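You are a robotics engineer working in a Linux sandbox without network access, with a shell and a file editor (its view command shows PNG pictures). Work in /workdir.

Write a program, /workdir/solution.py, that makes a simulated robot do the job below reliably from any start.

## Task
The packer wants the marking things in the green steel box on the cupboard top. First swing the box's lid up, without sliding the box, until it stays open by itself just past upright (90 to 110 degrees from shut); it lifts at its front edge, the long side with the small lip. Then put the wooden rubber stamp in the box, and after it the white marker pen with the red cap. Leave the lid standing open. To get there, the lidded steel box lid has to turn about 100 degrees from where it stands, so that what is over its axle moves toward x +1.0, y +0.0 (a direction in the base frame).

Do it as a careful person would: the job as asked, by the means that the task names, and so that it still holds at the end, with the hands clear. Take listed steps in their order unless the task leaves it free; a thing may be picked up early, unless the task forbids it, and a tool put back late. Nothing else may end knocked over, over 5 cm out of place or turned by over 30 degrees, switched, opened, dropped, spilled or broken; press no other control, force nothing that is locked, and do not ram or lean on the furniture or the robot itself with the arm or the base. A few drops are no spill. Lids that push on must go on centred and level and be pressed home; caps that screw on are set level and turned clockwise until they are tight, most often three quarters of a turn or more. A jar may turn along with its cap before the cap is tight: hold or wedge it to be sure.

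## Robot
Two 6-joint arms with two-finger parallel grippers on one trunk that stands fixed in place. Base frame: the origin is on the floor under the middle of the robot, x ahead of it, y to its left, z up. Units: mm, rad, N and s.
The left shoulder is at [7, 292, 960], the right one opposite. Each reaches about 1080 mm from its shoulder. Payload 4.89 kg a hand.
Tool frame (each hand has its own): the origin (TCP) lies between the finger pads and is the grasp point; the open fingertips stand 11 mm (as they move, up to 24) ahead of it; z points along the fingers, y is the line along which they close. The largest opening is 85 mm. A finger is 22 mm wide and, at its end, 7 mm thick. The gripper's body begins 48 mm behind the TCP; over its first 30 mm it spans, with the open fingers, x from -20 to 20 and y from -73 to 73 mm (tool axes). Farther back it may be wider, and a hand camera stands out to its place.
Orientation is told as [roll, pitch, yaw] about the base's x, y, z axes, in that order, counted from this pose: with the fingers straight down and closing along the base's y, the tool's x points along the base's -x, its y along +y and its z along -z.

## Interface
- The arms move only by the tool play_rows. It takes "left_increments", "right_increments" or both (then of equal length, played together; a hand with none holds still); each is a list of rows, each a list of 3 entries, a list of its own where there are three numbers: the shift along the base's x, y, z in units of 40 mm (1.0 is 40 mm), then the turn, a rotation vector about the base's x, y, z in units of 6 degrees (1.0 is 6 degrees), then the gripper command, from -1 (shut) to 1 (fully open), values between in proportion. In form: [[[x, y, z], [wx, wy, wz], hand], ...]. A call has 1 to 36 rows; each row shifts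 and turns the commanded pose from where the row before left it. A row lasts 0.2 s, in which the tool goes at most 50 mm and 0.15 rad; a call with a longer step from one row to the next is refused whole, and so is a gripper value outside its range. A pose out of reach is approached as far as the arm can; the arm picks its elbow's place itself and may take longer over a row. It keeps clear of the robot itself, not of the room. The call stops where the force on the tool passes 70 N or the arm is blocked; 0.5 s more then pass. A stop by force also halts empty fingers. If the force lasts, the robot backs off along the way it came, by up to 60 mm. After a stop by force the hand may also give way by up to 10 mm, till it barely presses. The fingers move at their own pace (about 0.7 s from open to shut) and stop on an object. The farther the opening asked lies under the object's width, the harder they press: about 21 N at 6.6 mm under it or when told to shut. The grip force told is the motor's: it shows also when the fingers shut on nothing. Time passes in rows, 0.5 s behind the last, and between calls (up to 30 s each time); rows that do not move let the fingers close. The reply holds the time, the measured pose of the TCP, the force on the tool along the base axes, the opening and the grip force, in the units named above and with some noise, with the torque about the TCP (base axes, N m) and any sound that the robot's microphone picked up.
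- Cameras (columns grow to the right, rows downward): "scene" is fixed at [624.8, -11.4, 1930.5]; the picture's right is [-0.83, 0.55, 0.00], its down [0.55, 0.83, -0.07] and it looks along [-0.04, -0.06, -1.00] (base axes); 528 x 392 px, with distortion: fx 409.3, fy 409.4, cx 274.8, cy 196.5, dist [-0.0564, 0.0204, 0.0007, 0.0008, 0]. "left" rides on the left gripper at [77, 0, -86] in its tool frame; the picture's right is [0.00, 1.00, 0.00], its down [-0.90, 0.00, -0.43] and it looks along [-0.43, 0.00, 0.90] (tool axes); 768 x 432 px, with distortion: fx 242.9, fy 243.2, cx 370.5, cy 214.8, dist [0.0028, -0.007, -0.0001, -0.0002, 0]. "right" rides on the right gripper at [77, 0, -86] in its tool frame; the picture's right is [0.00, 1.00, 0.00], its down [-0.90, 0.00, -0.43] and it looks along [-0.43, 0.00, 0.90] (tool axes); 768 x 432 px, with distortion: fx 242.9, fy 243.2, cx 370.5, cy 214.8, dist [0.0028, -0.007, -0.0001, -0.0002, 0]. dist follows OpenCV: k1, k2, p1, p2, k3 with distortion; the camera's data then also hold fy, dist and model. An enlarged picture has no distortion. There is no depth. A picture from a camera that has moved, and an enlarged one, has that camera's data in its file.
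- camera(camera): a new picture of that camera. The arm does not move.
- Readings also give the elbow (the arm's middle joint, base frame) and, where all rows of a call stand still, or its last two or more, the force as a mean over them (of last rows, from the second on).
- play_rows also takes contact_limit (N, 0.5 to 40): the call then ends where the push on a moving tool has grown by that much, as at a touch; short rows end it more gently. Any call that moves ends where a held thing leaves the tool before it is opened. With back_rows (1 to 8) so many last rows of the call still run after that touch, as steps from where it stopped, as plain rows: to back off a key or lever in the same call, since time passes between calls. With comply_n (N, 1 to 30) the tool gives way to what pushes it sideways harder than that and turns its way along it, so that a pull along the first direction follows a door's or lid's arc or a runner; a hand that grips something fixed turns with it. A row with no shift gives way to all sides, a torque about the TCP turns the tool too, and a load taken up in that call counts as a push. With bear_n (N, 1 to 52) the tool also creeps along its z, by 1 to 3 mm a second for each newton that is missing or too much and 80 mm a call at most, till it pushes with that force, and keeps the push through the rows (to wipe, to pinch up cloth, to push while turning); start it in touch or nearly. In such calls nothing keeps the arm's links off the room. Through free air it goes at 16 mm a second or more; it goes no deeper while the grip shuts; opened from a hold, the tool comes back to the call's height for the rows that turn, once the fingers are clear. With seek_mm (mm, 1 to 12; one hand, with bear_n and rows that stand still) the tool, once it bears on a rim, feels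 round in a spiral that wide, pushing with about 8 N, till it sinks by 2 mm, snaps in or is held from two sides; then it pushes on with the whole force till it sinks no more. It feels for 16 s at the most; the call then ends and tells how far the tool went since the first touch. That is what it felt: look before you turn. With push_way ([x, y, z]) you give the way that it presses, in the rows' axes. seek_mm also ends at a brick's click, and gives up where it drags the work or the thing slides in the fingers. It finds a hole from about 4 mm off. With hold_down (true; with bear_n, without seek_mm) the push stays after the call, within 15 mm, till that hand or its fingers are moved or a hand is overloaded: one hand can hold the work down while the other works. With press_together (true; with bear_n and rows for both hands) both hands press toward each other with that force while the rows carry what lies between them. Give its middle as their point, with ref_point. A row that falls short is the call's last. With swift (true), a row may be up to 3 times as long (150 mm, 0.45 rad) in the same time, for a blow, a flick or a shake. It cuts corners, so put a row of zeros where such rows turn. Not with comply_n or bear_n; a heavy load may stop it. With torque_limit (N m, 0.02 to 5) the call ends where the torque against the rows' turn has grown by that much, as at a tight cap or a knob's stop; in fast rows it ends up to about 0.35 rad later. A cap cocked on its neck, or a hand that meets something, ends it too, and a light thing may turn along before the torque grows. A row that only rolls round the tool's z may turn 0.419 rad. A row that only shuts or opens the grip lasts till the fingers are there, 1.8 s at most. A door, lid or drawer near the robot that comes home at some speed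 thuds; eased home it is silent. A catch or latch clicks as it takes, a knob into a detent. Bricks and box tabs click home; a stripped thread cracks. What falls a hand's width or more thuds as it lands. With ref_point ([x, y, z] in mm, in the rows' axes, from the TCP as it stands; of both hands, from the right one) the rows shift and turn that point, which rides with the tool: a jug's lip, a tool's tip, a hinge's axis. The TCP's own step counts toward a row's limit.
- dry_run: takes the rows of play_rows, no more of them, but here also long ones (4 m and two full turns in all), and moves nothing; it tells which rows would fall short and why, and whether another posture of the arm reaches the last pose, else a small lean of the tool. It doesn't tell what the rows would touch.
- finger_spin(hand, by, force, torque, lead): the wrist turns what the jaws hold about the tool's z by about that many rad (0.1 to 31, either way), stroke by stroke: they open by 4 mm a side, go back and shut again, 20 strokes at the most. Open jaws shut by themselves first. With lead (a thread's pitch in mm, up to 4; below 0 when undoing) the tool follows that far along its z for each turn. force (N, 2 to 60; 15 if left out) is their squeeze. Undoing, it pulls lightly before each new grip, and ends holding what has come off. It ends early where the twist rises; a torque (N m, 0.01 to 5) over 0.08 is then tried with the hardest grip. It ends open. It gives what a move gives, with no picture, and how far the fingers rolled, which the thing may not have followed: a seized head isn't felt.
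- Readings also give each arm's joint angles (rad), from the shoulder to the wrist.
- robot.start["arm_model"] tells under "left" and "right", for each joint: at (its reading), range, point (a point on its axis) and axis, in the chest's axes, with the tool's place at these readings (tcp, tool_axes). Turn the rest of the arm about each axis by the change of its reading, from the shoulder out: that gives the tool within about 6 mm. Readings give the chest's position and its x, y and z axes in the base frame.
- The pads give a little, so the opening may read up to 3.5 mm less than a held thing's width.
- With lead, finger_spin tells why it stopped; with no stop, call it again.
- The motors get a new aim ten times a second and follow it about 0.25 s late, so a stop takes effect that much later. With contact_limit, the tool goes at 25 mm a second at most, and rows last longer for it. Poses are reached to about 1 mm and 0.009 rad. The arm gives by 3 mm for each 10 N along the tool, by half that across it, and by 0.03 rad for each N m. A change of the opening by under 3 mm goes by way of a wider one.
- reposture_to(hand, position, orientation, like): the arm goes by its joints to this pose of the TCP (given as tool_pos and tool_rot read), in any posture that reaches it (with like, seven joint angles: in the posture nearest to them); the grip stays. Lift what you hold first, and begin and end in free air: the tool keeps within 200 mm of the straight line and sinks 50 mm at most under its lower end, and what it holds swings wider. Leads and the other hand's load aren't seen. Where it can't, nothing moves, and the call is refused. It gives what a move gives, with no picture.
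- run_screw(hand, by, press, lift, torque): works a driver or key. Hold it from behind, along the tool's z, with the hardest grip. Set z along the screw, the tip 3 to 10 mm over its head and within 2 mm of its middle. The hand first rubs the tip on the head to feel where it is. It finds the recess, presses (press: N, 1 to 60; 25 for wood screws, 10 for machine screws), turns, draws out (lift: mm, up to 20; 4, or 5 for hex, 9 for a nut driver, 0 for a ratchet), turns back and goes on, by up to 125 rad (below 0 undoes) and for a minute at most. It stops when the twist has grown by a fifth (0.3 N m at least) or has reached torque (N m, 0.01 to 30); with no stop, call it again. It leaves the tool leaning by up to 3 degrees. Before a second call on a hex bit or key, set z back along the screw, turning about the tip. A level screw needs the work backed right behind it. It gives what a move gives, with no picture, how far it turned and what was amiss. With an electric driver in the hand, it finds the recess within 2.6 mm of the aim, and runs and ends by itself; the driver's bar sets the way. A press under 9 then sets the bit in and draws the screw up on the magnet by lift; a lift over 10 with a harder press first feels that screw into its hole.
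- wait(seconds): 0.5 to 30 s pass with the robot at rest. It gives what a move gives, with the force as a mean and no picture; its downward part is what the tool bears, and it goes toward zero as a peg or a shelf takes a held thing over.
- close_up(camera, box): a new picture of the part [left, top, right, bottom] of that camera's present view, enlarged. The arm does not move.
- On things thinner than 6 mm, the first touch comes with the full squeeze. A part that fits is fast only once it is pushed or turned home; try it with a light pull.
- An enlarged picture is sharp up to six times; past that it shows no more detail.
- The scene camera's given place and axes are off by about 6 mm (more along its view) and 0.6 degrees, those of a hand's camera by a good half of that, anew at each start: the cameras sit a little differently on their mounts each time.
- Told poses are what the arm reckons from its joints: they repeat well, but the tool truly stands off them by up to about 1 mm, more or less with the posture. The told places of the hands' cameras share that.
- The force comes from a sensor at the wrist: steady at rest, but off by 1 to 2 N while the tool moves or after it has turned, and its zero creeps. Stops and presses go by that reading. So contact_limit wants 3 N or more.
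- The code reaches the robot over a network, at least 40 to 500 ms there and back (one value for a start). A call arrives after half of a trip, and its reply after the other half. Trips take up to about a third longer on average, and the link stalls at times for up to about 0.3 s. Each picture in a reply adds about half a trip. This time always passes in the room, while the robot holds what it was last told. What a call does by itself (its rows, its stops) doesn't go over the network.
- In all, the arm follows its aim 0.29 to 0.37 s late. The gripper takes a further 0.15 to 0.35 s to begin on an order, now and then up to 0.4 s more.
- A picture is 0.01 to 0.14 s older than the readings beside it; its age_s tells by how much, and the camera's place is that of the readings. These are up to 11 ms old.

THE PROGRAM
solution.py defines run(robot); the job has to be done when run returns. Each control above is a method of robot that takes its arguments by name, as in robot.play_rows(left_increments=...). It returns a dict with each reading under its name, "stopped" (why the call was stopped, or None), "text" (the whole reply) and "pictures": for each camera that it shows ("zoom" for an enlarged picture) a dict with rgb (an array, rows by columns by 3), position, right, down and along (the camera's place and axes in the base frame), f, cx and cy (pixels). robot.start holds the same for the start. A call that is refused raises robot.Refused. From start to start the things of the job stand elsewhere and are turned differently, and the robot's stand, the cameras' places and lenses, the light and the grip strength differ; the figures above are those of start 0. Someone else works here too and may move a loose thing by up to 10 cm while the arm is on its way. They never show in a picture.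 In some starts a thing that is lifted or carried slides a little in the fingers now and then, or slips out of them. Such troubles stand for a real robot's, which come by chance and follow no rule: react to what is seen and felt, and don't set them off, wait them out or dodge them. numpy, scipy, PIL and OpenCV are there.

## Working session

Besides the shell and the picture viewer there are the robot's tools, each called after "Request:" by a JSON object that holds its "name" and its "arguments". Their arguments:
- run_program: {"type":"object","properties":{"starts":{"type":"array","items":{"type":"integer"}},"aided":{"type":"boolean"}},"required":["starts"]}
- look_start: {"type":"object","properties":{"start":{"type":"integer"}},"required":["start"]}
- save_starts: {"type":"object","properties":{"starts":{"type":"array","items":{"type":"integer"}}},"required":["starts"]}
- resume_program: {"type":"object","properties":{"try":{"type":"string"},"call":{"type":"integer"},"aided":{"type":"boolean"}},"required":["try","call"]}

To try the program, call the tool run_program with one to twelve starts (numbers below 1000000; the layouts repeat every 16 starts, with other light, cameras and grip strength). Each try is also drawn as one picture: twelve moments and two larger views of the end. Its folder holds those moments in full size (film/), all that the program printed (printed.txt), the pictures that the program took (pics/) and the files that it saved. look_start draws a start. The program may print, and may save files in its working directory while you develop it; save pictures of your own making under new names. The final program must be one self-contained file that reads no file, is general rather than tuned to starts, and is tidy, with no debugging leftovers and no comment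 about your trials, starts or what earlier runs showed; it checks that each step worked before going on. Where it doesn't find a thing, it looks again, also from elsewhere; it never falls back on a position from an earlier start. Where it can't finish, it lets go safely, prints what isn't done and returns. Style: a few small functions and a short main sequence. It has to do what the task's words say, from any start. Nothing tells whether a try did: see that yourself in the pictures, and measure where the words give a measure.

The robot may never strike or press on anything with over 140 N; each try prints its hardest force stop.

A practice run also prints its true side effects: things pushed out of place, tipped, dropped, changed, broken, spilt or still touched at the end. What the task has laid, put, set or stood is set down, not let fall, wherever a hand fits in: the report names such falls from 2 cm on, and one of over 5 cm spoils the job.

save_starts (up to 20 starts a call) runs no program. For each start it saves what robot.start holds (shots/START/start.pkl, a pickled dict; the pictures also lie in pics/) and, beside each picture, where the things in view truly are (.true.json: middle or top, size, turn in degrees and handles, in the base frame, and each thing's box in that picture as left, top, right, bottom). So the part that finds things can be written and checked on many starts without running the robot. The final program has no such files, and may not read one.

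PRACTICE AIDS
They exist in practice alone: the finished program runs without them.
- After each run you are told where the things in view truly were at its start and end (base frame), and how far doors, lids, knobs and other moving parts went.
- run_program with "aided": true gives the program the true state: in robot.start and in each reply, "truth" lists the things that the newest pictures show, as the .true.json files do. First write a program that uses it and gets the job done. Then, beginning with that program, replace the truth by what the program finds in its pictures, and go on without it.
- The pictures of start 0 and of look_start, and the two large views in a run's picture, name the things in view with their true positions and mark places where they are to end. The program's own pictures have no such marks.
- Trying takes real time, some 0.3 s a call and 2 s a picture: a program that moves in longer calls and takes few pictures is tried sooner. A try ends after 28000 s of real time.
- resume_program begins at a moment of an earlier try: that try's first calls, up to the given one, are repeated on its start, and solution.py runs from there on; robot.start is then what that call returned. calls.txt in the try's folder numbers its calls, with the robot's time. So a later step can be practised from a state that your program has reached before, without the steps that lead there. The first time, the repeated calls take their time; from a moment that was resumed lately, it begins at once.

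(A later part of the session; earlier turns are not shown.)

```bash
cd /workdir && wc -l dev/main.py && sed -n 1,330p dev/main.py
```

```text
743 dev/main.py
"""Swing the green box's lid open, then put the rubber stamp and the marker pen in the box.

Lengths are in mm and angles in degrees. A pose is a 4x4 matrix in the base frame, and most
helpers take stacks of poses too. A ball is a row (x, y, z, radius).
"""
import cv2
import numpy as np
from numpy.linalg import inv, norm
from scipy import ndimage
from scipy.optimize import least_squares
from scipy.spatial import cKDTree
from scipy.spatial.transform import Rotation

X, Y, Z = np.eye(3)
DOWN = np.diag([-1.0, 1.0, -1.0, 1.0])  # the tool with its fingers straight down
CAMERA = np.array([77.0, 0.0, -86.0])  # a hand camera's place in the tool frame
WORKTOP = 850.0  # first guess of the cupboard's height; the box's fit measures it
AREA = np.array([[-110, -750], [400, 750]])  # the part of the top that is searched, from the box
STANDOFF = 80.0  # length of the guarded last stretch to a grasp
SURE = 0.26  # match score from which a thing counts as seen


class NotDone(Exception):
    """A step of the job could not be finished."""


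# ---------------------------------------------------------------- geometry

def unit(vectors):
    return vectors / norm(vectors, axis=-1, keepdims=True)


def grid(*axes):
    """All combinations of the given values, one to a row."""
    return np.stack(np.meshgrid(*axes, indexing="ij"), -1).reshape(-1, len(axes)).astype(float)


def shift(offset):
    pose = np.tile(np.eye(4), np.shape(offset)[:-1] + (1, 1))
    pose[..., :3, 3] = offset
    return pose


def turn(axis, degrees):
    pose = np.tile(np.eye(4), np.shape(degrees) + (1, 1))
    pose[..., :3, :3] = Rotation.from_rotvec(np.multiply.outer(degrees, axis), degrees=True).as_matrix()
    return pose


def apply(pose, points):
    return points @ pose[..., :3, :3].swapaxes(-1, -2) + pose[..., None, :3, 3]


def line(start, end, spacing):
    return np.linspace(start, end, int(np.ceil(norm(end - start) / spacing)) + 1)


# ---------------------------------------------------------------- pictures

def above(value, level, softness):
    return 0.5 + 0.5 * np.tanh((value - level) / softness)


class View:
    """A picture with its camera. Tones are logarithms, taken relative to the cupboard's wood."""

    def __init__(self, picture, wood=None):
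        self.eye = np.array(picture["position"], float)
        self.axes = np.array([picture["right"], picture["down"], picture["along"]])
        self.focal = np.array([picture["f"], picture.get("fy", picture["f"])])
        self.middle = np.array([picture["cx"], picture["cy"]])
        self.dist = picture.get("dist", np.zeros(5))
        self.rgb = cv2.GaussianBlur(picture["rgb"].astype(np.float32), (0, 0), 0.8) + 2
        r, g, b = np.log(self.rgb).transpose(2, 0, 1)
        tone = np.dstack([g, g - r, b - g])
        brown = (g > 3.5) & (abs(g - r + 0.38) < 0.13) & (abs(b - g + 0.4) < 0.2)
        self.wood = np.median(tone[brown] if brown.any() else tone[0], 0) if wood is None else wood
        self.tone = tone - self.wood
        light, u, v = self.tone.transpose(2, 0, 1)
        self.colours = {
            "beech": above(light + 5 * u - 3 * v, 0.15, 0.4) * above(0.17, u, 0.04) * above(0.16, abs(v + 0.09), 0.04),
            "red": above(-0.35, u, 0.15) * above(v, 0.15, 0.1),
            "white": above(0.16, abs(u - 0.35), 0.05) * above(v, 0.22, 0.06) * above(light, -0.1, 0.3)}
        slope = (cv2.Sobel(tone, -1, 1, 0) + 1j * cv2.Sobel(tone, -1, 0, 1)) * np.float32([1, 3, 1.5])
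        # Complex numbers: the size tells how clear an edge is, the angle is twice its normal's.
        self.edges = ndimage.gaussian_filter((slope ** 2).sum(2) / ((abs(slope) ** 2).sum(2) + 0.1), 0.8)

    def project(self, points):
        local = (points - self.eye) @ self.axes.T
        xy = local[..., :2] / np.maximum(local[..., 2:], 1)
        r2 = np.minimum((xy ** 2).sum(-1, keepdims=True), 4)
        return xy * (1 + self.dist[0] * r2 + self.dist[1] * r2 ** 2) * self.focal + self.middle

    def sample(self, image, points):
        """The image's values where these points of the room appear; 0 outside the picture."""
        pixels = self.project(points)
        return ndimage.map_coordinates(image, [pixels[..., 1], pixels[..., 0]], order=1)

    def ground(self, pixel, height):
        ray = np.r_[(pixel - self.middle) / self.focal, 1] @ self.axes
        return self.eye + ray * (height - self.eye[2]) / ray[2]

    def green_outline(self):
        """Evenly spread pixels on the outline of the large green patches, or None."""
        r, g, b = self.rgb.transpose(2, 0, 1)
        green = (g > 1.12 * np.maximum(r, b)) & (g > 20)
        contours, _ = cv2.findContours(green.astype(np.uint8), cv2.RETR_EXTERNAL, cv2.CHAIN_APPROX_NONE)
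        areas = [cv2.contourArea(contour) for contour in contours]
        if max(areas, default=0) < 1000:
            return None
        pixels = np.concatenate([c[:, 0] for c, area in zip(contours, areas) if area > 0.2 * max(areas)])
        return pixels[np.linspace(0, len(pixels) - 1, 150).astype(int)].astype(float)

    def bare(self, or_vivid=False):
        """Where bare wood shows; on request also vivid colours, which the cards and the box have."""
        light, u, v = cv2.GaussianBlur(self.tone, (0, 0), 1.2).transpose(2, 0, 1)
        mask = (abs(u) < 0.085) & (v > -0.17) & (v < 0.1) & (light > -0.6)
        if or_vivid:
            mask |= ((abs(u - 0.9 * v) > 0.3) | (v > 0.75)) & (light > -0.8)
        return ndimage.binary_opening(ndimage.binary_closing(mask, iterations=2), iterations=3).astype(np.float32)


def camera_offset(view, tool):
    """How far a hand camera sits from its told place (tool axes), from the open fingers' edges."""
    edges = [((-11, 42.6, -23), (-11, 42.6, 2), -1.5 * X), ((-6, 42.6, 10.7), (6, 42.6, 10.7), 1.5 * Z),
             ((11, 44.1, -23), (11, 44.1, 2), 0.8 * Y), ((11, 49.1, -25), (11, 49.1, 0), -0.8 * Y),
             ((11, 45, -27), (11, 48, -27), 1.2 * Z)]
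    pairs = np.concatenate([[np.linspace(a, b, 6) + side * brighter for side in (1, -1)] for a, b, brighter in edges], 1)
    pairs = np.concatenate([pairs, pairs * [1, -1, 1]], 1)
    light, best = np.log(view.rgb.max(2) + 6), np.zeros(3)
    for steps in (np.arange(-10, 11), np.linspace(-1, 1, 9)):
        offsets = best + grid(steps, steps, steps)
        values = view.sample(light, apply(tool, pairs - offsets[:, None, None]))
        best = offsets[np.tanh(2 * (values[:, 0] - values[:, 1])).mean(1).argmax()]
    return best


# ---------------------------------------------------------------- the box and the things

def rounded_corners(half_x, half_y, z):
    angles = np.radians([0, 30, 60, 90])
    arc = np.c_[half_x - 7.5 + 7.5 * np.cos(angles), half_y - 7.5 + 7.5 * np.sin(angles), np.full(4, z)]
    return np.concatenate([arc * signs for signs in grid((1, -1), (1, -1), [1])])


class Box:
    """The steel box. Its frame lies under its middle, with x toward the hinge.

    Its state is (x, y, z, yaw, lid angle).
    """
    HINGE = np.array([86.0, 0.0, 54.0])
    FLOOR = 4.0
    BODY = np.r_[rounded_corners(75.4, 115.4, 0), rounded_corners(84, 125, 53)]
    LID = np.r_[rounded_corners(84, 125, 54.5), rounded_corners(81.3, 122.3, 75.8), rounded_corners(78.7, 119.7, 79)]
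    LIP = grid((-89.5, -83), (-35, 35), (56, 64))

    def __init__(self, place):
        self.state = np.r_[place, 0.0, 0.0]

    def poses(self, state=None):
        """The poses of the body and of the lid."""
        state = self.state if state is None else state
        body = shift(state[:3]) @ turn(Z, state[3])
        return body, body @ shift(self.HINGE) @ turn(Y, state[4]) @ shift(-self.HINGE)

    def misfit(self, state, outlines):
        """For each view, how many pixels its green outline lies outside that of the model."""
        body, lid = self.poses(state)
        rows = []
        for view, pixels in outlines:
            distances = []
            for part in (apply(body, self.BODY), apply(lid, self.LID), apply(lid, self.LIP)):
                corners = view.project(part)
                hull = corners[cv2.convexHull(corners.astype(np.float32), returnPoints=False)[:, 0]]
                normals = unit(np.roll(hull, -1, 0) - hull)[:, ::-1] * [1, -1]
                distances.append((pixels @ normals.T - (hull * normals).sum(1)).max(1))
            rows.append(np.min(distances, 0) + 0.5)
        return np.array(rows)

    def fit(self, views, with_height=False):
        """Take the box's state from the views; tells whether the model explains them."""
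        outlines = [(view, view.green_outline()) for view in views]
        outlines = [pair for pair in outlines if pair[1] is not None]
        if not outlines:
            return False
        guesses = [np.r_[self.state[:4], angle] for angle in range(0, 120, 15)]
        state = min(guesses, key=lambda guess: np.minimum(abs(self.misfit(guess, outlines)), 30).sum())
        free = np.array([1, 1, with_height, 1, state[4] > 0])
        for scale in (10, 1):
            state = state + free * least_squares(lambda step: self.misfit(state + free * step, outlines).ravel(),
                                                 np.zeros(5), loss="cauchy", f_scale=scale).x
        explained = np.median((abs(self.misfit(state, outlines)) < 2).mean(1)) > 0.5
        if explained:
            self.state = state
        return explained

    def surface(self):
        cells = grid(np.linspace(-1, 1, 29), np.linspace(-1, 1, 43), np.linspace(0, 1, 10))
        wall = (abs(cells[:, :2]) == 1).any(1)
        body, lid = self.poses()
        return np.r_[apply(body, cells[wall] * ([75, 115, 53] + cells[wall, 2:] * [9, 10, 0])),
                     apply(lid, cells[wall | (cells[:, 2] == 1)] * [84, 125, 26] + 54 * Z),
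                     apply(lid, grid([0], np.arange(-45, 46, 9), [98]))]

    def local(self, points):
        return apply(inv(self.poses()[0]), points)

    def is_open(self):
        return 90 <= self.state[4] <= 110

    def holds(self, thing):
        points = self.local(thing.surface())
        return (abs(points[:, :2]) < [86, 127]).all() and points[:, 2].min() < 30

    def is_clear_of(self, thing):
        """Whether the thing keeps out of the place behind the hinge, where the open lid leans."""
        points = self.local(thing.surface())
        return not ((points[:, 0] > 84) & (abs(points[:, 1]) < 190)).any()


class Thing:
    """A turned shape along its own z axis, with a round head at the origin and maybe a block.

    Its state is (x, y, z, yaw, tilt, spin), or None while it is not known.
    profile: rows (z, radius, colour). rests: the (head height, tilt, spin) it can lie at.
    grips: places on its axis where it may be gripped, and width: how thick it is there.
    """

    def __init__(self, name, profile, rests, grips, width, block=None):
        self.name, self.rests, self.grips, self.width, self.block = name, rests, grips, width, block
        self.stations, self.radii, self.colours = map(np.array, zip(*sorted(profile)))
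        self.head = np.interp(0, self.stations, self.radii)
        self.state = None
        # Bits of outline, each a point, a direction and how far from the point it runs.
        bits = [(z * Z, side * Z, r) for z, r, _ in profile if z < 0 for side in (1, -1)]
        self.balls = np.array([(0, 0, z, r) for z, r, _ in profile], float)
        if block is not None:
            for axis, count in enumerate((5, 3, 1)):
                steps = [(np.arange(count) * 2 + 1) / count - 1 if i == axis else (-1, 1) for i in range(3)]
                bits += [(block[0] + step * block[1], np.eye(3)[axis], 0) for step in grid(*steps)]
            inner = block[0] + grid(np.linspace(-1, 1, 5), (-1, 1), (-1, 1)) * (block[1] - 3)
            self.balls = np.r_[self.balls, np.c_[inner, np.full(len(inner), 4)]]
        self.bits = [np.array(column, float) for column in zip(*bits)]

    def pose(self, state=None):
        state = self.state if state is None else state
        return shift(state[..., :3]) @ turn(Z, state[..., 3]) @ turn(Y, state[..., 4]) @ turn(Z, state[..., 5])

    def surface(self):
        points = self.balls[:, :3] + np.r_[np.eye(3), -np.eye(3)][:, None] * self.balls[:, 3:]
        return apply(self.pose(), points.reshape(-1, 3))

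    def hidden(self, points, rays):
        """Which of its own points the thing covers, looking against these rays."""
        nearest = points + rays * np.maximum(-(points * rays).sum(-1, keepdims=True), 0)
        ahead = points + 2 * rays
        radius = np.interp(ahead[..., 2], self.stations, self.radii, left=0, right=0)
        covered = (norm(nearest, axis=-1) < self.head - 0.6) | (norm(ahead[..., :2], axis=-1) < radius - 1)
        if self.block is not None:
            covered |= (abs(ahead - self.block[0]) < self.block[1] - 0.1).all(-1)
        return covered

    def match(self, view, poses):
        """How well the thing's outline and colours, at each pose, agree with one view."""
        ring = turn(view.axes[2], np.arange(0, 360, 15))[:, :3, :3] @ view.axes[0]
        points = np.r_[self.bits[0], 0 * ring]
        tangents = np.concatenate([np.tile(self.bits[1], (len(poses), 1, 1)), ring @ poses[:, :3, :3]], 1)
        radii = np.r_[self.bits[2], np.full(len(ring), self.head)]
        rays = unit(apply(inv(poses), view.eye[None]) - points)
        rim = points + unit(np.cross(tangents, rays)) * radii[:, None]
        seen = ~self.hidden(rim, rays)
        rim, further = apply(poses, rim), apply(poses, rim + tangents)
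        course = np.angle((view.project(further) - view.project(rim)) @ [1, 1j])
        agreement = -(view.sample(view.edges, rim) * np.exp(-2j * course)).real
        outline = np.maximum((agreement * seen).sum(1), 0) / (seen.sum(1) + 5)
        axis = apply(poses, self.stations[:, None] * Z)
        shares = [view.sample(view.colours[c], axis[:, self.colours == c]).mean(1) for c in set(self.colours)]
        return outline * np.min(shares, 0)

    def search(self, views, corners, rest, wobble):
        """The best state at one way of resting, within a rectangle, and its score."""
        def best_two(values):
            return np.sort(values, 0)[-2:].mean(0)

        rng = np.random.default_rng(0)
        cells = grid(np.arange(*corners[:, 0], 3), np.arange(*corners[:, 1], 3), [rest[0]])
        colour = self.colours[self.stations == 0][0]
        odds = best_two([view.sample(view.colours[colour], cells) for view in views]).astype(float) ** 6 + 1e-9
        cells = rng.choice(cells, 2000, p=odds / odds.sum())
        states = np.c_[cells, rng.uniform(-180, 180, len(cells)), np.tile(rest[1:], (len(cells), 1))]
        for spread in (6, 5, 4, 3, 2, 1.5, 1, 0.5, 0):
            poses = self.pose(states)
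            off_rest = norm(states[:, [2, 4]] - rest[:2], axis=1)
            scores = best_two([self.match(view, poses) for view in views]) * (0.88 + 0.12 * np.exp(-(off_rest / 5) ** 2))
            leaders = states[np.argsort(-scores)[:25]]
            states = np.r_[leaders, np.repeat(leaders, 10, 0) + rng.normal(size=(250, 6)) * spread * np.array(wobble)]
        return scores.max(), leaders[0]

    def find(self, views, corners, top):
        """Take the thing's state from two or more views; tells whether it was seen."""
        found = [self.search(views, corners, (top + height, tilt, spin), (1, 1, 0.5, 4, tilt > 0, 0))
                 for height, tilt, spin in self.rests]
        score, state = max(found, key=lambda pair: pair[0])
        self.state = state if score > SURE else None
        return self.state is not None

    def recheck(self, view):
        """Update its place from one near view; gives the shift that was seen."""
        corners = self.state[:2] + [[-110], [110]]
        score, state = self.search([view], corners, self.state[[2, 4, 5]], (1, 1, 0, 4, 0, 0))
        before = self.state
        if score > SURE:
            self.state = state
        return self.state[:3] - before[:3]


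def rubber_stamp():
    profile = zip((6, 0, -8, -13, -18, -24, -30, -36, -41), (14.4, 15.6, 14, 11.8, 9.8, 8.2, 7.5, 7.6, 8.1))
    return Thing("rubber stamp", [(z, r, "beech") for z, r in profile], rests=[(62, 0, 0), (16, 90, 90), (16, 108, 0)],
                 grips=[0], width=31.3, block=(-52.5 * Z, np.array([30.5, 15.5, 7.5])))


def marker_pen():
    profile = ([(z, 9.3, "red") for z in (5, 0, -8, -16, -24, -31, -37)] + [(-122, 6.5, "red")]
               + [(z, r, "white") for z, r in np.linspace((-46, 8.4), (-114, 7.3), 9)])
    return Thing("marker pen", profile, rests=[(9, 90, 0), (58, 67, 0), (9, 113, 0)],
                 grips=np.arange(-103, -10, 15), width=17.0)


# ---------------------------------------------------------------- the arms
```

```bash
cd /workdir && sed -n 330,900p dev/main.py
```

```text
# ---------------------------------------------------------------- the arms

def fingertip(opening):
    """How far the fingertips stand ahead of the TCP."""
    return np.interp(opening, [0, 17, 30, 42, 64, 85], [23.7, 24, 23.2, 22, 17.6, 10.7])


def hand_balls(opening):
    """Balls that cover fingers, gripper, camera and wrist, in the tool frame."""
    half, tip = opening / 2, fingertip(opening)
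    finger = np.array([(x, half + 6, tip - back, 7.5) for x in (-5, 5) for back in (7, 22)]
                      + [(0, half + 18, tip - 46, 17), (0, half / 2 + 42, tip - 68, 16), (0, half / 6 + 56, tip - 90, 16)])
    body = [(0, 0, -75, 30), (0, 0, -120, 40), (0, 0, -160, 40), (0, 0, -200, 40), (0, 0, -242, 55),
            (80, 0, -100, 21), (50, 0, -105, 18), (-45, 0, -102, 25)]
    return np.r_[finger, finger * [1, -1, 1, 1], body]


class Arm:
    def __init__(self, robot, side):
        self.robot, self.side, self.sign = robot, side, 1 if side == "left" else -1
        self.base = np.add(robot.start["arm_model"][side]["point"][0], robot.start["chest position"])
        self.opening, self.parked, self.wood, self.offset = 85.0, False, None, None
        self.read(robot.start)

    def read(self, reply):
        roll, pitch, yaw = np.degrees(reply[self.side + "_tool_rot"])
        self.pose = shift(reply[self.side + "_tool_pos"]) @ turn(Z, yaw) @ turn(Y, pitch) @ turn(X, roll) @ DOWN
        self.width = reply[self.side + "_grip_width"]

    def move(self, *poses, step=40.0, **options):
        """Go through the poses, `step` mm a row; tells whether the last one was reached unhindered."""
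        rows, self.parked = [], False
        for start, end in zip((self.pose,) + poses, poses):
            way = end[:3, 3] - start[:3, 3]
            spin = Rotation.from_matrix(end[:3, :3] @ start[:3, :3].T).as_rotvec(degrees=True)
            count = int(max(norm(way) / step, norm(spin) / 7.5)) + 1
            rows += [[(way / count / 40).tolist(), (spin / count / 6).tolist(), self.opening / 42.5 - 1]] * count
        for first in range(0, len(rows), 36):
            reply = self.robot.play_rows(**{self.side + "_increments": rows[first:first + 36]}, **options)
            self.read(reply)
            if reply["stopped"]:
                return False
        return norm(self.pose[:3, 3] - poses[-1][:3, 3]) < 8

    def grip(self, opening):
        self.opening = opening
        self.move(self.pose)

    def park(self):
        if not self.parked:
            self.parked = self.move(shift([450, 330 * self.sign, 1180]) @ DOWN)

    def look(self):
        """A view from the hand camera. The first one, with open fingers, also calibrates it."""
        view = View(self.robot.camera(camera=self.side)["pictures"][self.side], self.wood)
        if self.offset is None:
            self.wood, self.offset = view.wood, camera_offset(view, self.pose)
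        view.eye += self.pose[:3, :3] @ self.offset
        return view

    def strain(self, poses):
        """0 for poses well within reach and of the wrist's range of roll, and steeply more beyond."""
        along = poses[..., :3, 2]
        wrist = poses[..., :3, 3] - 242 * along - self.base
        bearing = np.arctan2(wrist[..., 1], wrist[..., 0]) + self.sign * np.arcsin(134 / norm(wrist[..., :2], axis=-1))
        across = np.stack([-np.sin(bearing), np.cos(bearing), 0 * bearing], -1)
        stretch = np.sqrt(norm(wrist - 100 * unit(np.cross(along, across)), axis=-1) ** 2 - 134 ** 2)
        roll = np.degrees(abs(heading(poses) - bearing))
        return 20 * (np.maximum(stretch - 795, 0) ** 2 + np.maximum(roll - 150, 0) ** 2)


def heading(poses):
    """The hand's turn about the vertical, in radians."""
    return np.arctan2(-poses[..., 0, 1], poses[..., 1, 1])


# ---------------------------------------------------------------- the cupboard top

class Bench:
    """What is known of the cupboard top, and the looking that keeps it up to date."""

    def __init__(self, robot):
        self.robot, self.arms = robot, [Arm(robot, "left"), Arm(robot, "right")]
        self.stamp, self.marker = rubber_stamp(), marker_pen()
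        self.box = self.clutter = self.free_spots = None

    @property
    def top(self):
        return self.box.state[2]

    def arm_for(self, point):
        """The arm on that point's side, with the other one out of its way."""
        near, far = self.arms if point[1] >= 0 else self.arms[::-1]
        far.park()
        return near

    def look_at(self, arm, point, height):
        """View a point of the top from as steeply above as the arm can, in front of the lid."""
        pitch = np.arange(5, 55, 5)
        eyes = [point[0], point[1], self.top + height] - np.outer(height * np.tan(np.radians(pitch + 15)), X)
        poses = shift(eyes) @ turn(Y, -pitch) @ DOWN @ shift(-CAMERA)
        arm.opening = 85
        arm.move(poses[np.argmin(arm.strain(poses) + np.maximum(poses[:, 0, 3] - self.box.state[0] - 20, 0))])
        return arm.look()

    def look_twice(self, point, height=320):
        arm = self.arm_for(point)
        return [self.look_at(arm, point + side * arm.sign * Y, height) for side in (70, -70)]

    def survey(self, height):
        views = []
        for arm in self.arms:
            self.arm_for(arm.base)
            for x, y in ((10, 490), (80, 300), (10, 110)):
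                views.append(self.look_at(arm, self.box.state[:3] + [x, y * arm.sign, 0], height))
        return views

    def explore(self):
        """Find the box, the things and the clutter round them."""
        for camera in ("scene", "left", "right"):
            for arm in self.arms:
                arm.park()
            view = View(self.robot.camera(camera=camera)["pictures"][camera])
            outline = view.green_outline()
            if outline is None:
                continue
            self.box = Box(view.ground(outline.mean(0), WORKTOP + 60) - 60 * Z)
            views = self.survey(380)
            if self.box.fit(views, with_height=True):
                self.map_clutter(views)
                for thing in (self.stamp, self.marker):
                    thing.find(views, self.box.state[:2] + AREA, self.top)
                return
        raise NotDone("the green box was not found")

    def map_clutter(self, views):
        """Space is free where a view looks through it onto the top; the rest may be clutter."""
        axes = [np.arange(low, high + 1, 10) for low, high in AREA.T] + [np.arange(5, 260, 10)]
        cells = grid(*axes) + self.box.state[:3]
        shape = [len(axis) for axis in axes]
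        solid = np.ones(len(cells), bool)
        for view in views:
            steep = unit(view.eye - cells)[:, 2] > 0.55
            solid &= ~(steep & (view.sample(view.bare(or_vivid=True), cells) > 0.5))
        solid = ndimage.binary_opening(solid.reshape(shape), np.ones((4, 4, 1)))
        solid &= ndimage.binary_dilation(solid.cumprod(2), np.ones((9, 9, 1)))  # it stands, and overhangs a little
        self.clutter = cells[solid.ravel()]
        spots = apply(self.box.poses()[0], grid((-20, 10, 40), np.arange(-450, 451, 30), [0]))
        round_them = spots[:, None] + grid((-40, 0, 40), (-40, 0, 40), [0])
        wood = np.max([view.sample(view.bare(), round_them) for view in views], 0)
        self.free_spots = spots[wood.mean(1) > 0.7]

    def locate(self, thing):
        """Measure where a thing is now: from above its last place, else over the whole top."""
        for height in (320, 320, 380, 290, 430):
            if thing.state is None and not thing.find(self.survey(height), self.box.state[:2] + AREA, self.top):
                continue
            expected = thing.state[:3]
            views = self.look_twice(expected, height)
            if norm(expected[:2] - self.box.state[:2]) < 150:
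                self.box.fit(views)
            if thing.find(views, expected[:2] + [[-250], [250]], self.top) and norm(thing.state[:2] - expected[:2]) < 110:
                return
        raise NotDone(f"the {thing.name} was not found")

    def floor_under(self, thing):
        """The height of what the thing lies on."""
        floor = self.top + Box.FLOOR * self.box.holds(thing)
        return max(floor, thing.surface()[:, 2].min() - 3)

    def gate(self, poses):
        """These hand poses shifted into the free air above the front of the top."""
        x, _, z = np.moveaxis(poses[..., :3, 3], -1, 0)
        return shift(np.stack([np.minimum(0, self.box.state[0] + 100 - x) - 120, 0 * x, self.top + 240 - z], -1)) @ poses

    def crowding(self, carried=None):
        """A function that prices how near balls, at a stack of poses, come to anything on the top."""
        things = [t.surface() for t in (self.stamp, self.marker) if t is not carried and t.state is not None]
        tree = cKDTree(np.concatenate([self.clutter, self.box.surface()] + things))

        def cost(poses, balls, margin):
            total = 0
            for centres, radius in zip(np.moveaxis(apply(poses, balls[:, :3]), -2, 0), balls[:, 3]):
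                distance = tree.query(centres, distance_upper_bound=radius + margin)[0]
                if radius > 15.8:  # only fingertips and the things may come down to the top
                    distance = np.minimum(distance, centres[..., 2] - self.top)
                total = total + np.maximum(radius + margin - distance, 0) ** 3 / margin
            return total
        return cost


# ---------------------------------------------------------------- planning

def way_out(bench, poses):
    """Poses along the way from these hand poses back along the fingers and on to the gate."""
    back = [poses @ shift(-distance * Z) for distance in np.linspace(0, STANDOFF, 4)]
    return np.array(back + list(np.linspace(back[-1], bench.gate(poses), 5)[1:]))


def plan_grasp(bench, arm, thing, failed):
    """The hand pose and opening that grip the thing with most room and least leaning."""
    yaw, tilt = thing.state[3:5]
    headings = np.arange(-165, 166, 15) if tilt == 0 else (yaw + np.array([0, 180])) % 360 - 180
    facing, lean, roll, along = grid(headings, np.arange(-60, 61, 10), (-16, -8, 0, 8, 16), thing.grips).T
    tip, bite = fingertip(thing.width), thing.width / 2 - 1
    nominal = (shift(apply(thing.pose(), np.outer(along, Z))) @ turn(Z, facing) @ turn(Y, -lean) @ turn(X, roll)
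               @ DOWN @ shift((bite - tip) * Z))
    effort = 0.02 * lean ** 2 + 0.15 * roll ** 2 + 0.003 * facing ** 2 + 0.03 * (along - np.mean(thing.grips)) ** 2
    crowding, plans = bench.crowding(), []
    for opening in thing.width + np.array([34, 22, 12]):
        corners = grid((-11, 11), (-opening / 2 - 7, opening / 2 + 7), [tip])
        lift = np.maximum(bench.floor_under(thing) + 1.5 - apply(nominal, corners)[..., 2].min(1), 0)
        poses = shift(np.outer(lift, Z)) @ nominal
        shallow = lift * np.cos(np.radians(lean)) - 8 * abs(np.sin(np.radians(lean))) + 3 - bite
        way, balls = way_out(bench, poses), hand_balls(opening)
        cost = effort + 30 * np.maximum(shallow, 0) ** 2 + arm.strain(way).max(0)
        for pose in failed:
            cost += 600 * np.exp(-(norm(apply(poses - pose, balls[:, :3]), axis=-1).mean(1) / 30) ** 2)
        usable = cost < cost.min() + 700
        cost = cost[usable] + crowding(way[:, usable], balls, 12).sum(0)
        plans.append((cost.min(), poses[usable][cost.argmin()], opening))
    return min(plans, key=lambda plan: plan[0])[1:]


def plan_place(bench, arm, thing, balls, spots, penalties):
    """The hand pose that sets the held thing down, as it is, on the best of these spots."""
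    points = thing.surface()
    foot = np.r_[(points.min(0) + points.max(0))[:2] / 2, points[:, 2].min()]
    index, angle = grid(range(len(spots)), np.arange(-180, 180, 15)).T
    index = index.astype(int)
    poses = shift(spots[index]) @ turn(Z, angle) @ shift(-foot) @ arm.pose
    swing = np.degrees(abs(heading(poses) - heading(arm.pose)))
    crowding, way = bench.crowding(carried=thing), way_out(bench, poses)
    cost = (penalties[index] + 0.3 * norm(spots[index] - foot, axis=1) + 0.2 * swing + arm.strain(way).max(0)
            + sum(crowding(shift(lift * Z) @ poses, balls, 20) for lift in (0, 30, 60))
            + crowding(way, hand_balls(thing.width + 20), 12).sum(0))
    return poses[cost.argmin()]


def cheapest_levels(cost):
    """The cheapest way through cost[step, level] from level 0 to level 0: its cost and levels."""
    total, links = np.r_[0, np.full(cost.shape[1] - 1, np.inf)], []
    for row in cost:
        climb = row.cumsum()
        options = (total + row)[:, None] + abs(climb[:, None] - climb)
        links.append(options.argmin(0))
        total = options.min(0)
    levels = [0]
    for link in links[::-1]:
        levels.insert(0, link[levels[0]])
    return total[0], levels


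def plan_route(bench, arm, thing, balls, goal):
    """Poses that carry the held thing to above the goal, as low as the clutter and the box allow."""
    start, end = arm.pose[:3, 3], goal[:3, 3]
    angles = line(np.zeros(1), np.degrees([heading(goal) - heading(arm.pose)]), 7)[:, 0]
    attitudes = turn(Z, angles) @ shift(-start) @ arm.pose
    lifts = np.arange(0, 270, 10)
    crowding, routes = bench.crowding(carried=thing), []
    for via in (start, end, np.r_[bench.box.state[0] - 30, start[1:]]):
        path = np.concatenate([shift(line(start, via, 18)[:-1]) @ attitudes[0], shift(via) @ attitudes,
                               shift(line(via, end, 18)[1:]) @ attitudes[-1]])
        poses = shift(np.outer(lifts, Z)) @ path[:, None]
        cost, levels = cheapest_levels(crowding(poses, balls, 22) + arm.strain(poses) + 5 + 0.2 * lifts + 500 * (lifts < 30))
        stops = sorted({(i, leaving, levels[i + leaving]) for i in range(len(path))
                        for leaving in range(1 + (levels[i] != levels[i + 1]))})
        routes.append((cost, [poses[i, level] for i, _, level in stops if level > 0]))
    return min(routes, key=lambda route: route[0])[1]


# ---------------------------------------------------------------- handling

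def withdraw(bench, arm):
    arm.move(arm.pose @ shift(-STANDOFF * Z), step=20)
    arm.move(bench.gate(arm.pose))


def pick_up(bench, arm, thing, failed):
    """One try at gripping the thing, given up if it has moved or something is in the way."""
    pose, arm.opening = plan_grasp(bench, arm, thing, failed)
    if not arm.move(bench.gate(pose), pose @ shift(-STANDOFF * Z), step=30):
        failed.append(pose)
        return False
    moved = thing.recheck(arm.look())
    if norm(moved) > 10:
        return False
    pose = shift(moved) @ pose
    arrived = arm.move(pose, step=4, contact_limit=4) or norm(arm.pose[:3, 3] - pose[:3, 3]) < 2.5
    if arrived and norm(thing.recheck(arm.look())) > 8:
        return False
    if arrived:
        opening = arm.opening
        arm.grip(0)
        if abs(arm.width - thing.width) < 4:
            return True
        arm.grip(opening)
    failed.append(pose)
    return False


def set_down(bench, arm, thing, spots, penalties):
    """Carry the held thing to one of the spots, lower it till it touches, and let go."""
    in_hand = inv(arm.pose) @ thing.pose()
    balls = np.r_[hand_balls(thing.width), np.c_[apply(in_hand, thing.balls[:, :3]), thing.balls[:, 3]]]
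    goal = plan_place(bench, arm, thing, balls, spots, penalties)
    arm.move(*plan_route(bench, arm, thing, balls, goal), step=20)
    if arm.width > thing.width / 2:
        arm.move(shift((goal[2, 3] - arm.pose[2, 3] - 12) * Z) @ arm.pose, step=3, contact_limit=3)
    else:
        print(f"The {thing.name} slipped from the fingers; looking for it.")
    thing.state[:3] = (arm.pose @ in_hand)[:3, 3]
    arm.grip(thing.width + 20)


def bring(bench, thing, is_there, spots, penalties):
    """Pick the thing up and set it down until a look shows that it is where it should be."""
    failed = []
    bench.locate(thing)
    for _ in range(10):
        if is_there(thing):
            return
        arm = bench.arm_for(thing.state)
        if pick_up(bench, arm, thing, failed):
            set_down(bench, arm, thing, spots, penalties)
        withdraw(bench, arm)
        bench.locate(thing)
    if not is_there(thing):
        raise NotDone(f"the {thing.name} could not be moved to its place")


def swing_lid(bench, arm):
    """One try at lifting the lid by its lip with the lower finger and pushing it past upright."""
    lip, rim = np.array([[-177, 0, 2.3]]), np.array([[-171, 0, 0.6]])  # from the hinge, when shut
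    hinge = bench.box.poses()[0] @ shift(Box.HINGE + 15 * arm.sign * Y)
    level = turn(X, 90 * arm.sign) @ turn(Y, -90) @ DOWN

    def finger(point, angle, pitch, depth, below=0):
        """The lower finger `depth` in under a point of the lid, which stands at `angle`."""
        to_tcp = [depth - fingertip(arm.opening), 0, arm.opening / 2 - below]
        return hinge @ shift(apply(turn(Y, angle), point)[0]) @ turn(Y, pitch) @ shift(to_tcp) @ level

    arm.opening = 50
    wall = finger(lip, 0, 10, 9.5, below=8)  # where the hand stands once it feels the front wall
    if not arm.move(shift(100 * Z) @ finger(lip, 0, 10, -110, below=8), finger(lip, 0, 10, -25, below=8)):
        return
    if not arm.move(finger(lip, 0, 10, -2, below=8), step=4, contact_limit=4):
        return
    if arm.move(finger(lip, 0, 10, 15, below=8), step=1.5, contact_limit=3):
        return
    hinge = hinge @ shift(np.clip((arm.pose - wall)[:3, 3] @ hinge[:3, 0], -3, 3) * X)
    strokes = [(50, 3, lambda: [finger(lip, 0, 10, 5.2, below=8), finger(lip, 0, 10, 5.2)]),
               (50, 40, lambda: [finger(lip, a, 10 + 1.24 * a, 5.2) for a in np.linspace(1, 50, 21)]),
               (50, 4, lambda: [finger(lip, 50, 72, 30)]),
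               (50, 40, lambda: [finger(rim, 50, pitch, 24) for pitch in np.linspace(71, 45, 7)]
                + [finger(rim, a, 45, 24) for a in np.linspace(52, 68, 6)]),
               (25, 2, lambda: [finger(rim, 70, 45, 24)]),
               (25, 40, lambda: [finger(rim, a, 45, 24) for a in np.linspace(71, 100, 24)])]
    for arm.opening, step, poses in strokes:
        if not arm.move(*poses(), step=step):
            break
    arm.grip(50)


# ---------------------------------------------------------------- the job

def open_lid(bench):
    box = bench.box
    for thing in (bench.stamp, bench.marker):
        if thing.state is None:
            bench.locate(thing)
        if not box.is_clear_of(thing):
            bring(bench, thing, box.is_clear_of, bench.free_spots, np.zeros(len(bench.free_spots)))
    seen = box.fit(bench.look_twice(box.state[:3]), with_height=True)
    for height in (320, 360, 290, 340):
        if seen:
            arm = bench.arm_for(box.state)
            swing_lid(bench, arm)
            arm.move(arm.pose @ shift(-STANDOFF * Z), step=15)
            arm.move(shift((bench.top + 280 - arm.pose[2, 3]) * Z) @ arm.pose)
        seen = box.fit(bench.look_twice(box.state[:3], height))
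        if seen and box.is_open():
            return
    raise NotDone("the lid did not stay open")


def put_in_box(bench, thing):
    """Where the hand cannot enter the box as it holds the thing, it takes a new grip on a free spot."""
    inside = apply(bench.box.poses()[0], grid(np.arange(-30, 21, 10), np.arange(-80, 81, 10), [Box.FLOOR]))
    penalties = np.r_[np.zeros(len(inside)), np.full(len(bench.free_spots), 1500)]
    bring(bench, thing, bench.box.holds, np.r_[inside, bench.free_spots], penalties)


def final_check(bench):
    bench.locate(bench.stamp)
    if not (bench.box.is_open() and bench.box.holds(bench.stamp)):
        raise NotDone("the last look does not show the lid open and the stamp in the box")


def run(robot):
    bench = Bench(robot)
    steps = [("find the box", bench.explore),
             ("open the lid", lambda: open_lid(bench)),
             ("put the stamp in the box", lambda: put_in_box(bench, bench.stamp)),
             ("put the marker in the box", lambda: put_in_box(bench, bench.marker)),
             ("check the result", lambda: final_check(bench))]
    try:
        while steps:
            steps[0][1]()
            print("Done:", steps.pop(0)[0])
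    except (NotDone, robot.Refused) as reason:
        print(f"Stopped, as {reason}. Not done:", "; ".join(name for name, _ in steps))
    for arm in bench.arms:
        arm.park()
```

```bash
cd /workdir && ls dev runs | head -100 && cat dev/tst2.py dev/st.py dev/data.py dev/mont.py dev/last.sh
```

```text
dev:
a1.py
a2.py
base.py
box1.py
cal.py
col.py
data.py
e1.py
e2.py
e3.py
e4.py
e5.py
e6.py
exp1.py
fitbox.py
geo.py
kin.py
last.sh
m0.png
m1.png
main.py
map1.py
mont.py
o1.txt
o2.txt
per.py
st.py
t1.py
t2.py
t3.py
tst.py
tst2.py
v1.py
v2.py

runs:
002_start0
003_start0
004_start0
005_start0
006_start7
007_start7
010_start3
011_start6
012_start16
012_start17
012_start18
012_start19
012_start20
012_start21
012_start23
012_start24
013_start25
013_start26
013_start27
013_start28
013_start29
013_start30
013_start31
013_start38
from main import *; from data import *; import sys, time
def P4(e):
    T=np.eye(4); T[:3,:3]=e['R']; T[:3,3]=e['p']; return T
def groups(L):
    off={}; wood={}
    for s in ('left','right'):
        e=[e for e in L if e['side']==s and e['tag']=='survey'][0]; v=View(e['pic'])
        off[s]=camera_offset(v,P4(e)); wood[s]=v.wood
    def mk(e):
        v=View(e['pic'],wood[e['side']]); v.eye+=e['R']@off[e['side']]; return v
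    G=[]
    for e in L:
        if e['side']=='scene' or 'R' not in e: continue
        if G and G[-1][0]==e['tag'] and e['tag'][-3:]!='pre': G[-1][1].append(e)
        else: G.append((e['tag'],[e]))
    return [(t,E[-1]['truth'],boxc(E[0]),(lambda E=E:[mk(e) for e in E])) for t,E in G]
def centre(th): return th.state[:3] if th.block is not None else apply(th.pose(),-58.5*Z[None])[0]
def true(th,T): t=T[th.name]; return np.array(t['handles'][0] if th.block is not None else t['centre'])
if __name__=='__main__':
  for name,L in logs(sys.argv[1]):
    things=[rubber_stamp(),marker_pen()]
    for tag,T,b,mk in groups(L):
      V=None
      for th in things:
        if not(tag.startswith('survey') or tag.startswith(th.name)): continue
        V=V or mk(); k=true(th,T); t0=time.time(); sc=[]
        o=th.search
        def spy(*a): r=o(*a); sc.append(round(r[0],2)); return r
        th.search=spy
        if len(V)>1: th.find(V,b[:2]+AREA if 'survey' in tag else k[:2]+[[-250],[250]],850)
        elif th.state is not None: th.recheck(V[0])
        del th.search
        err=centre(th)-k if th.state is not None else np.full(3,99)
        print(name[-2:],th.name[:6],tag[-7:],len(V),T[th.name]['tilt'],'scores',*sc,'err',err.round(1),'tilt',None if th.state is None else th.state[4].round(),'%.1fs'%(time.time()-t0),'BAD' if norm(err)>6 else '',flush=True)
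import sys,re,numpy as np
R={}
for l in sys.stdin:
    m=re.match(r'(\d+) (\w+) +(\S+) (\d) (\d+) scores (.*) err \[(.*)\] tilt (\S+)',l)
    if not m or m[8]=="None": print(l.strip()); continue
    k=(m[2],m[3] if m[3]!='survey2' else 'survey'); sc=list(map(float,m[6].split())); e=list(map(float,m[7].split()))
    if 'BAD' in l: print(l.strip())
    if np.linalg.norm(e)<20: R.setdefault(k,[]).append([max(sc)]+e+[float(m[8])])
for k,r in R.items():
    r=np.array(r); print(k,len(r),'score min/med',r[:,0].min(),np.median(r[:,0]).round(2),'mean',r[:,1:].mean(0).round(1),'sd',r[:,1:].std(0).round(1))
import pickle,glob,numpy as np
def logs(pat='*'):
    for f in sorted(glob.glob('/workdir/runs/%s/log.pkl'%pat)):
        yield f.split('/')[-2], pickle.load(open(f,'rb'))
def boxc(e):
    return np.array(e['truth']['lidded steel box lid']['pivot'])-[86,0,54]
import sys, cv2, numpy as np
def mont(files, cols, out, scale=1.0, labels=None):
    ims=[cv2.imread(f) if isinstance(f,str) else f for f in files]
    ims=[cv2.resize(i,None,fx=scale,fy=scale,interpolation=cv2.INTER_CUBIC if scale>1 else cv2.INTER_AREA) for i in ims]
    h=max(i.shape[0] for i in ims); w=max(i.shape[1] for i in ims)
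    rows=(len(ims)+cols-1)//cols
    M=np.zeros((rows*h,cols*w,3),np.uint8)
    for k,i in enumerate(ims):
        r,c=divmod(k,cols)
        i=i.copy()
        if labels: cv2.putText(i,str(labels[k]),(5,20),0,0.7,(0,255,255),2)
        M[r*h:r*h+i.shape[0],c*w:c*w+i.shape[1]]=i
    cv2.imwrite(out,M)
#!/bin/bash
cd /workdir/runs; ls -d * | tail -${1:-1}
```

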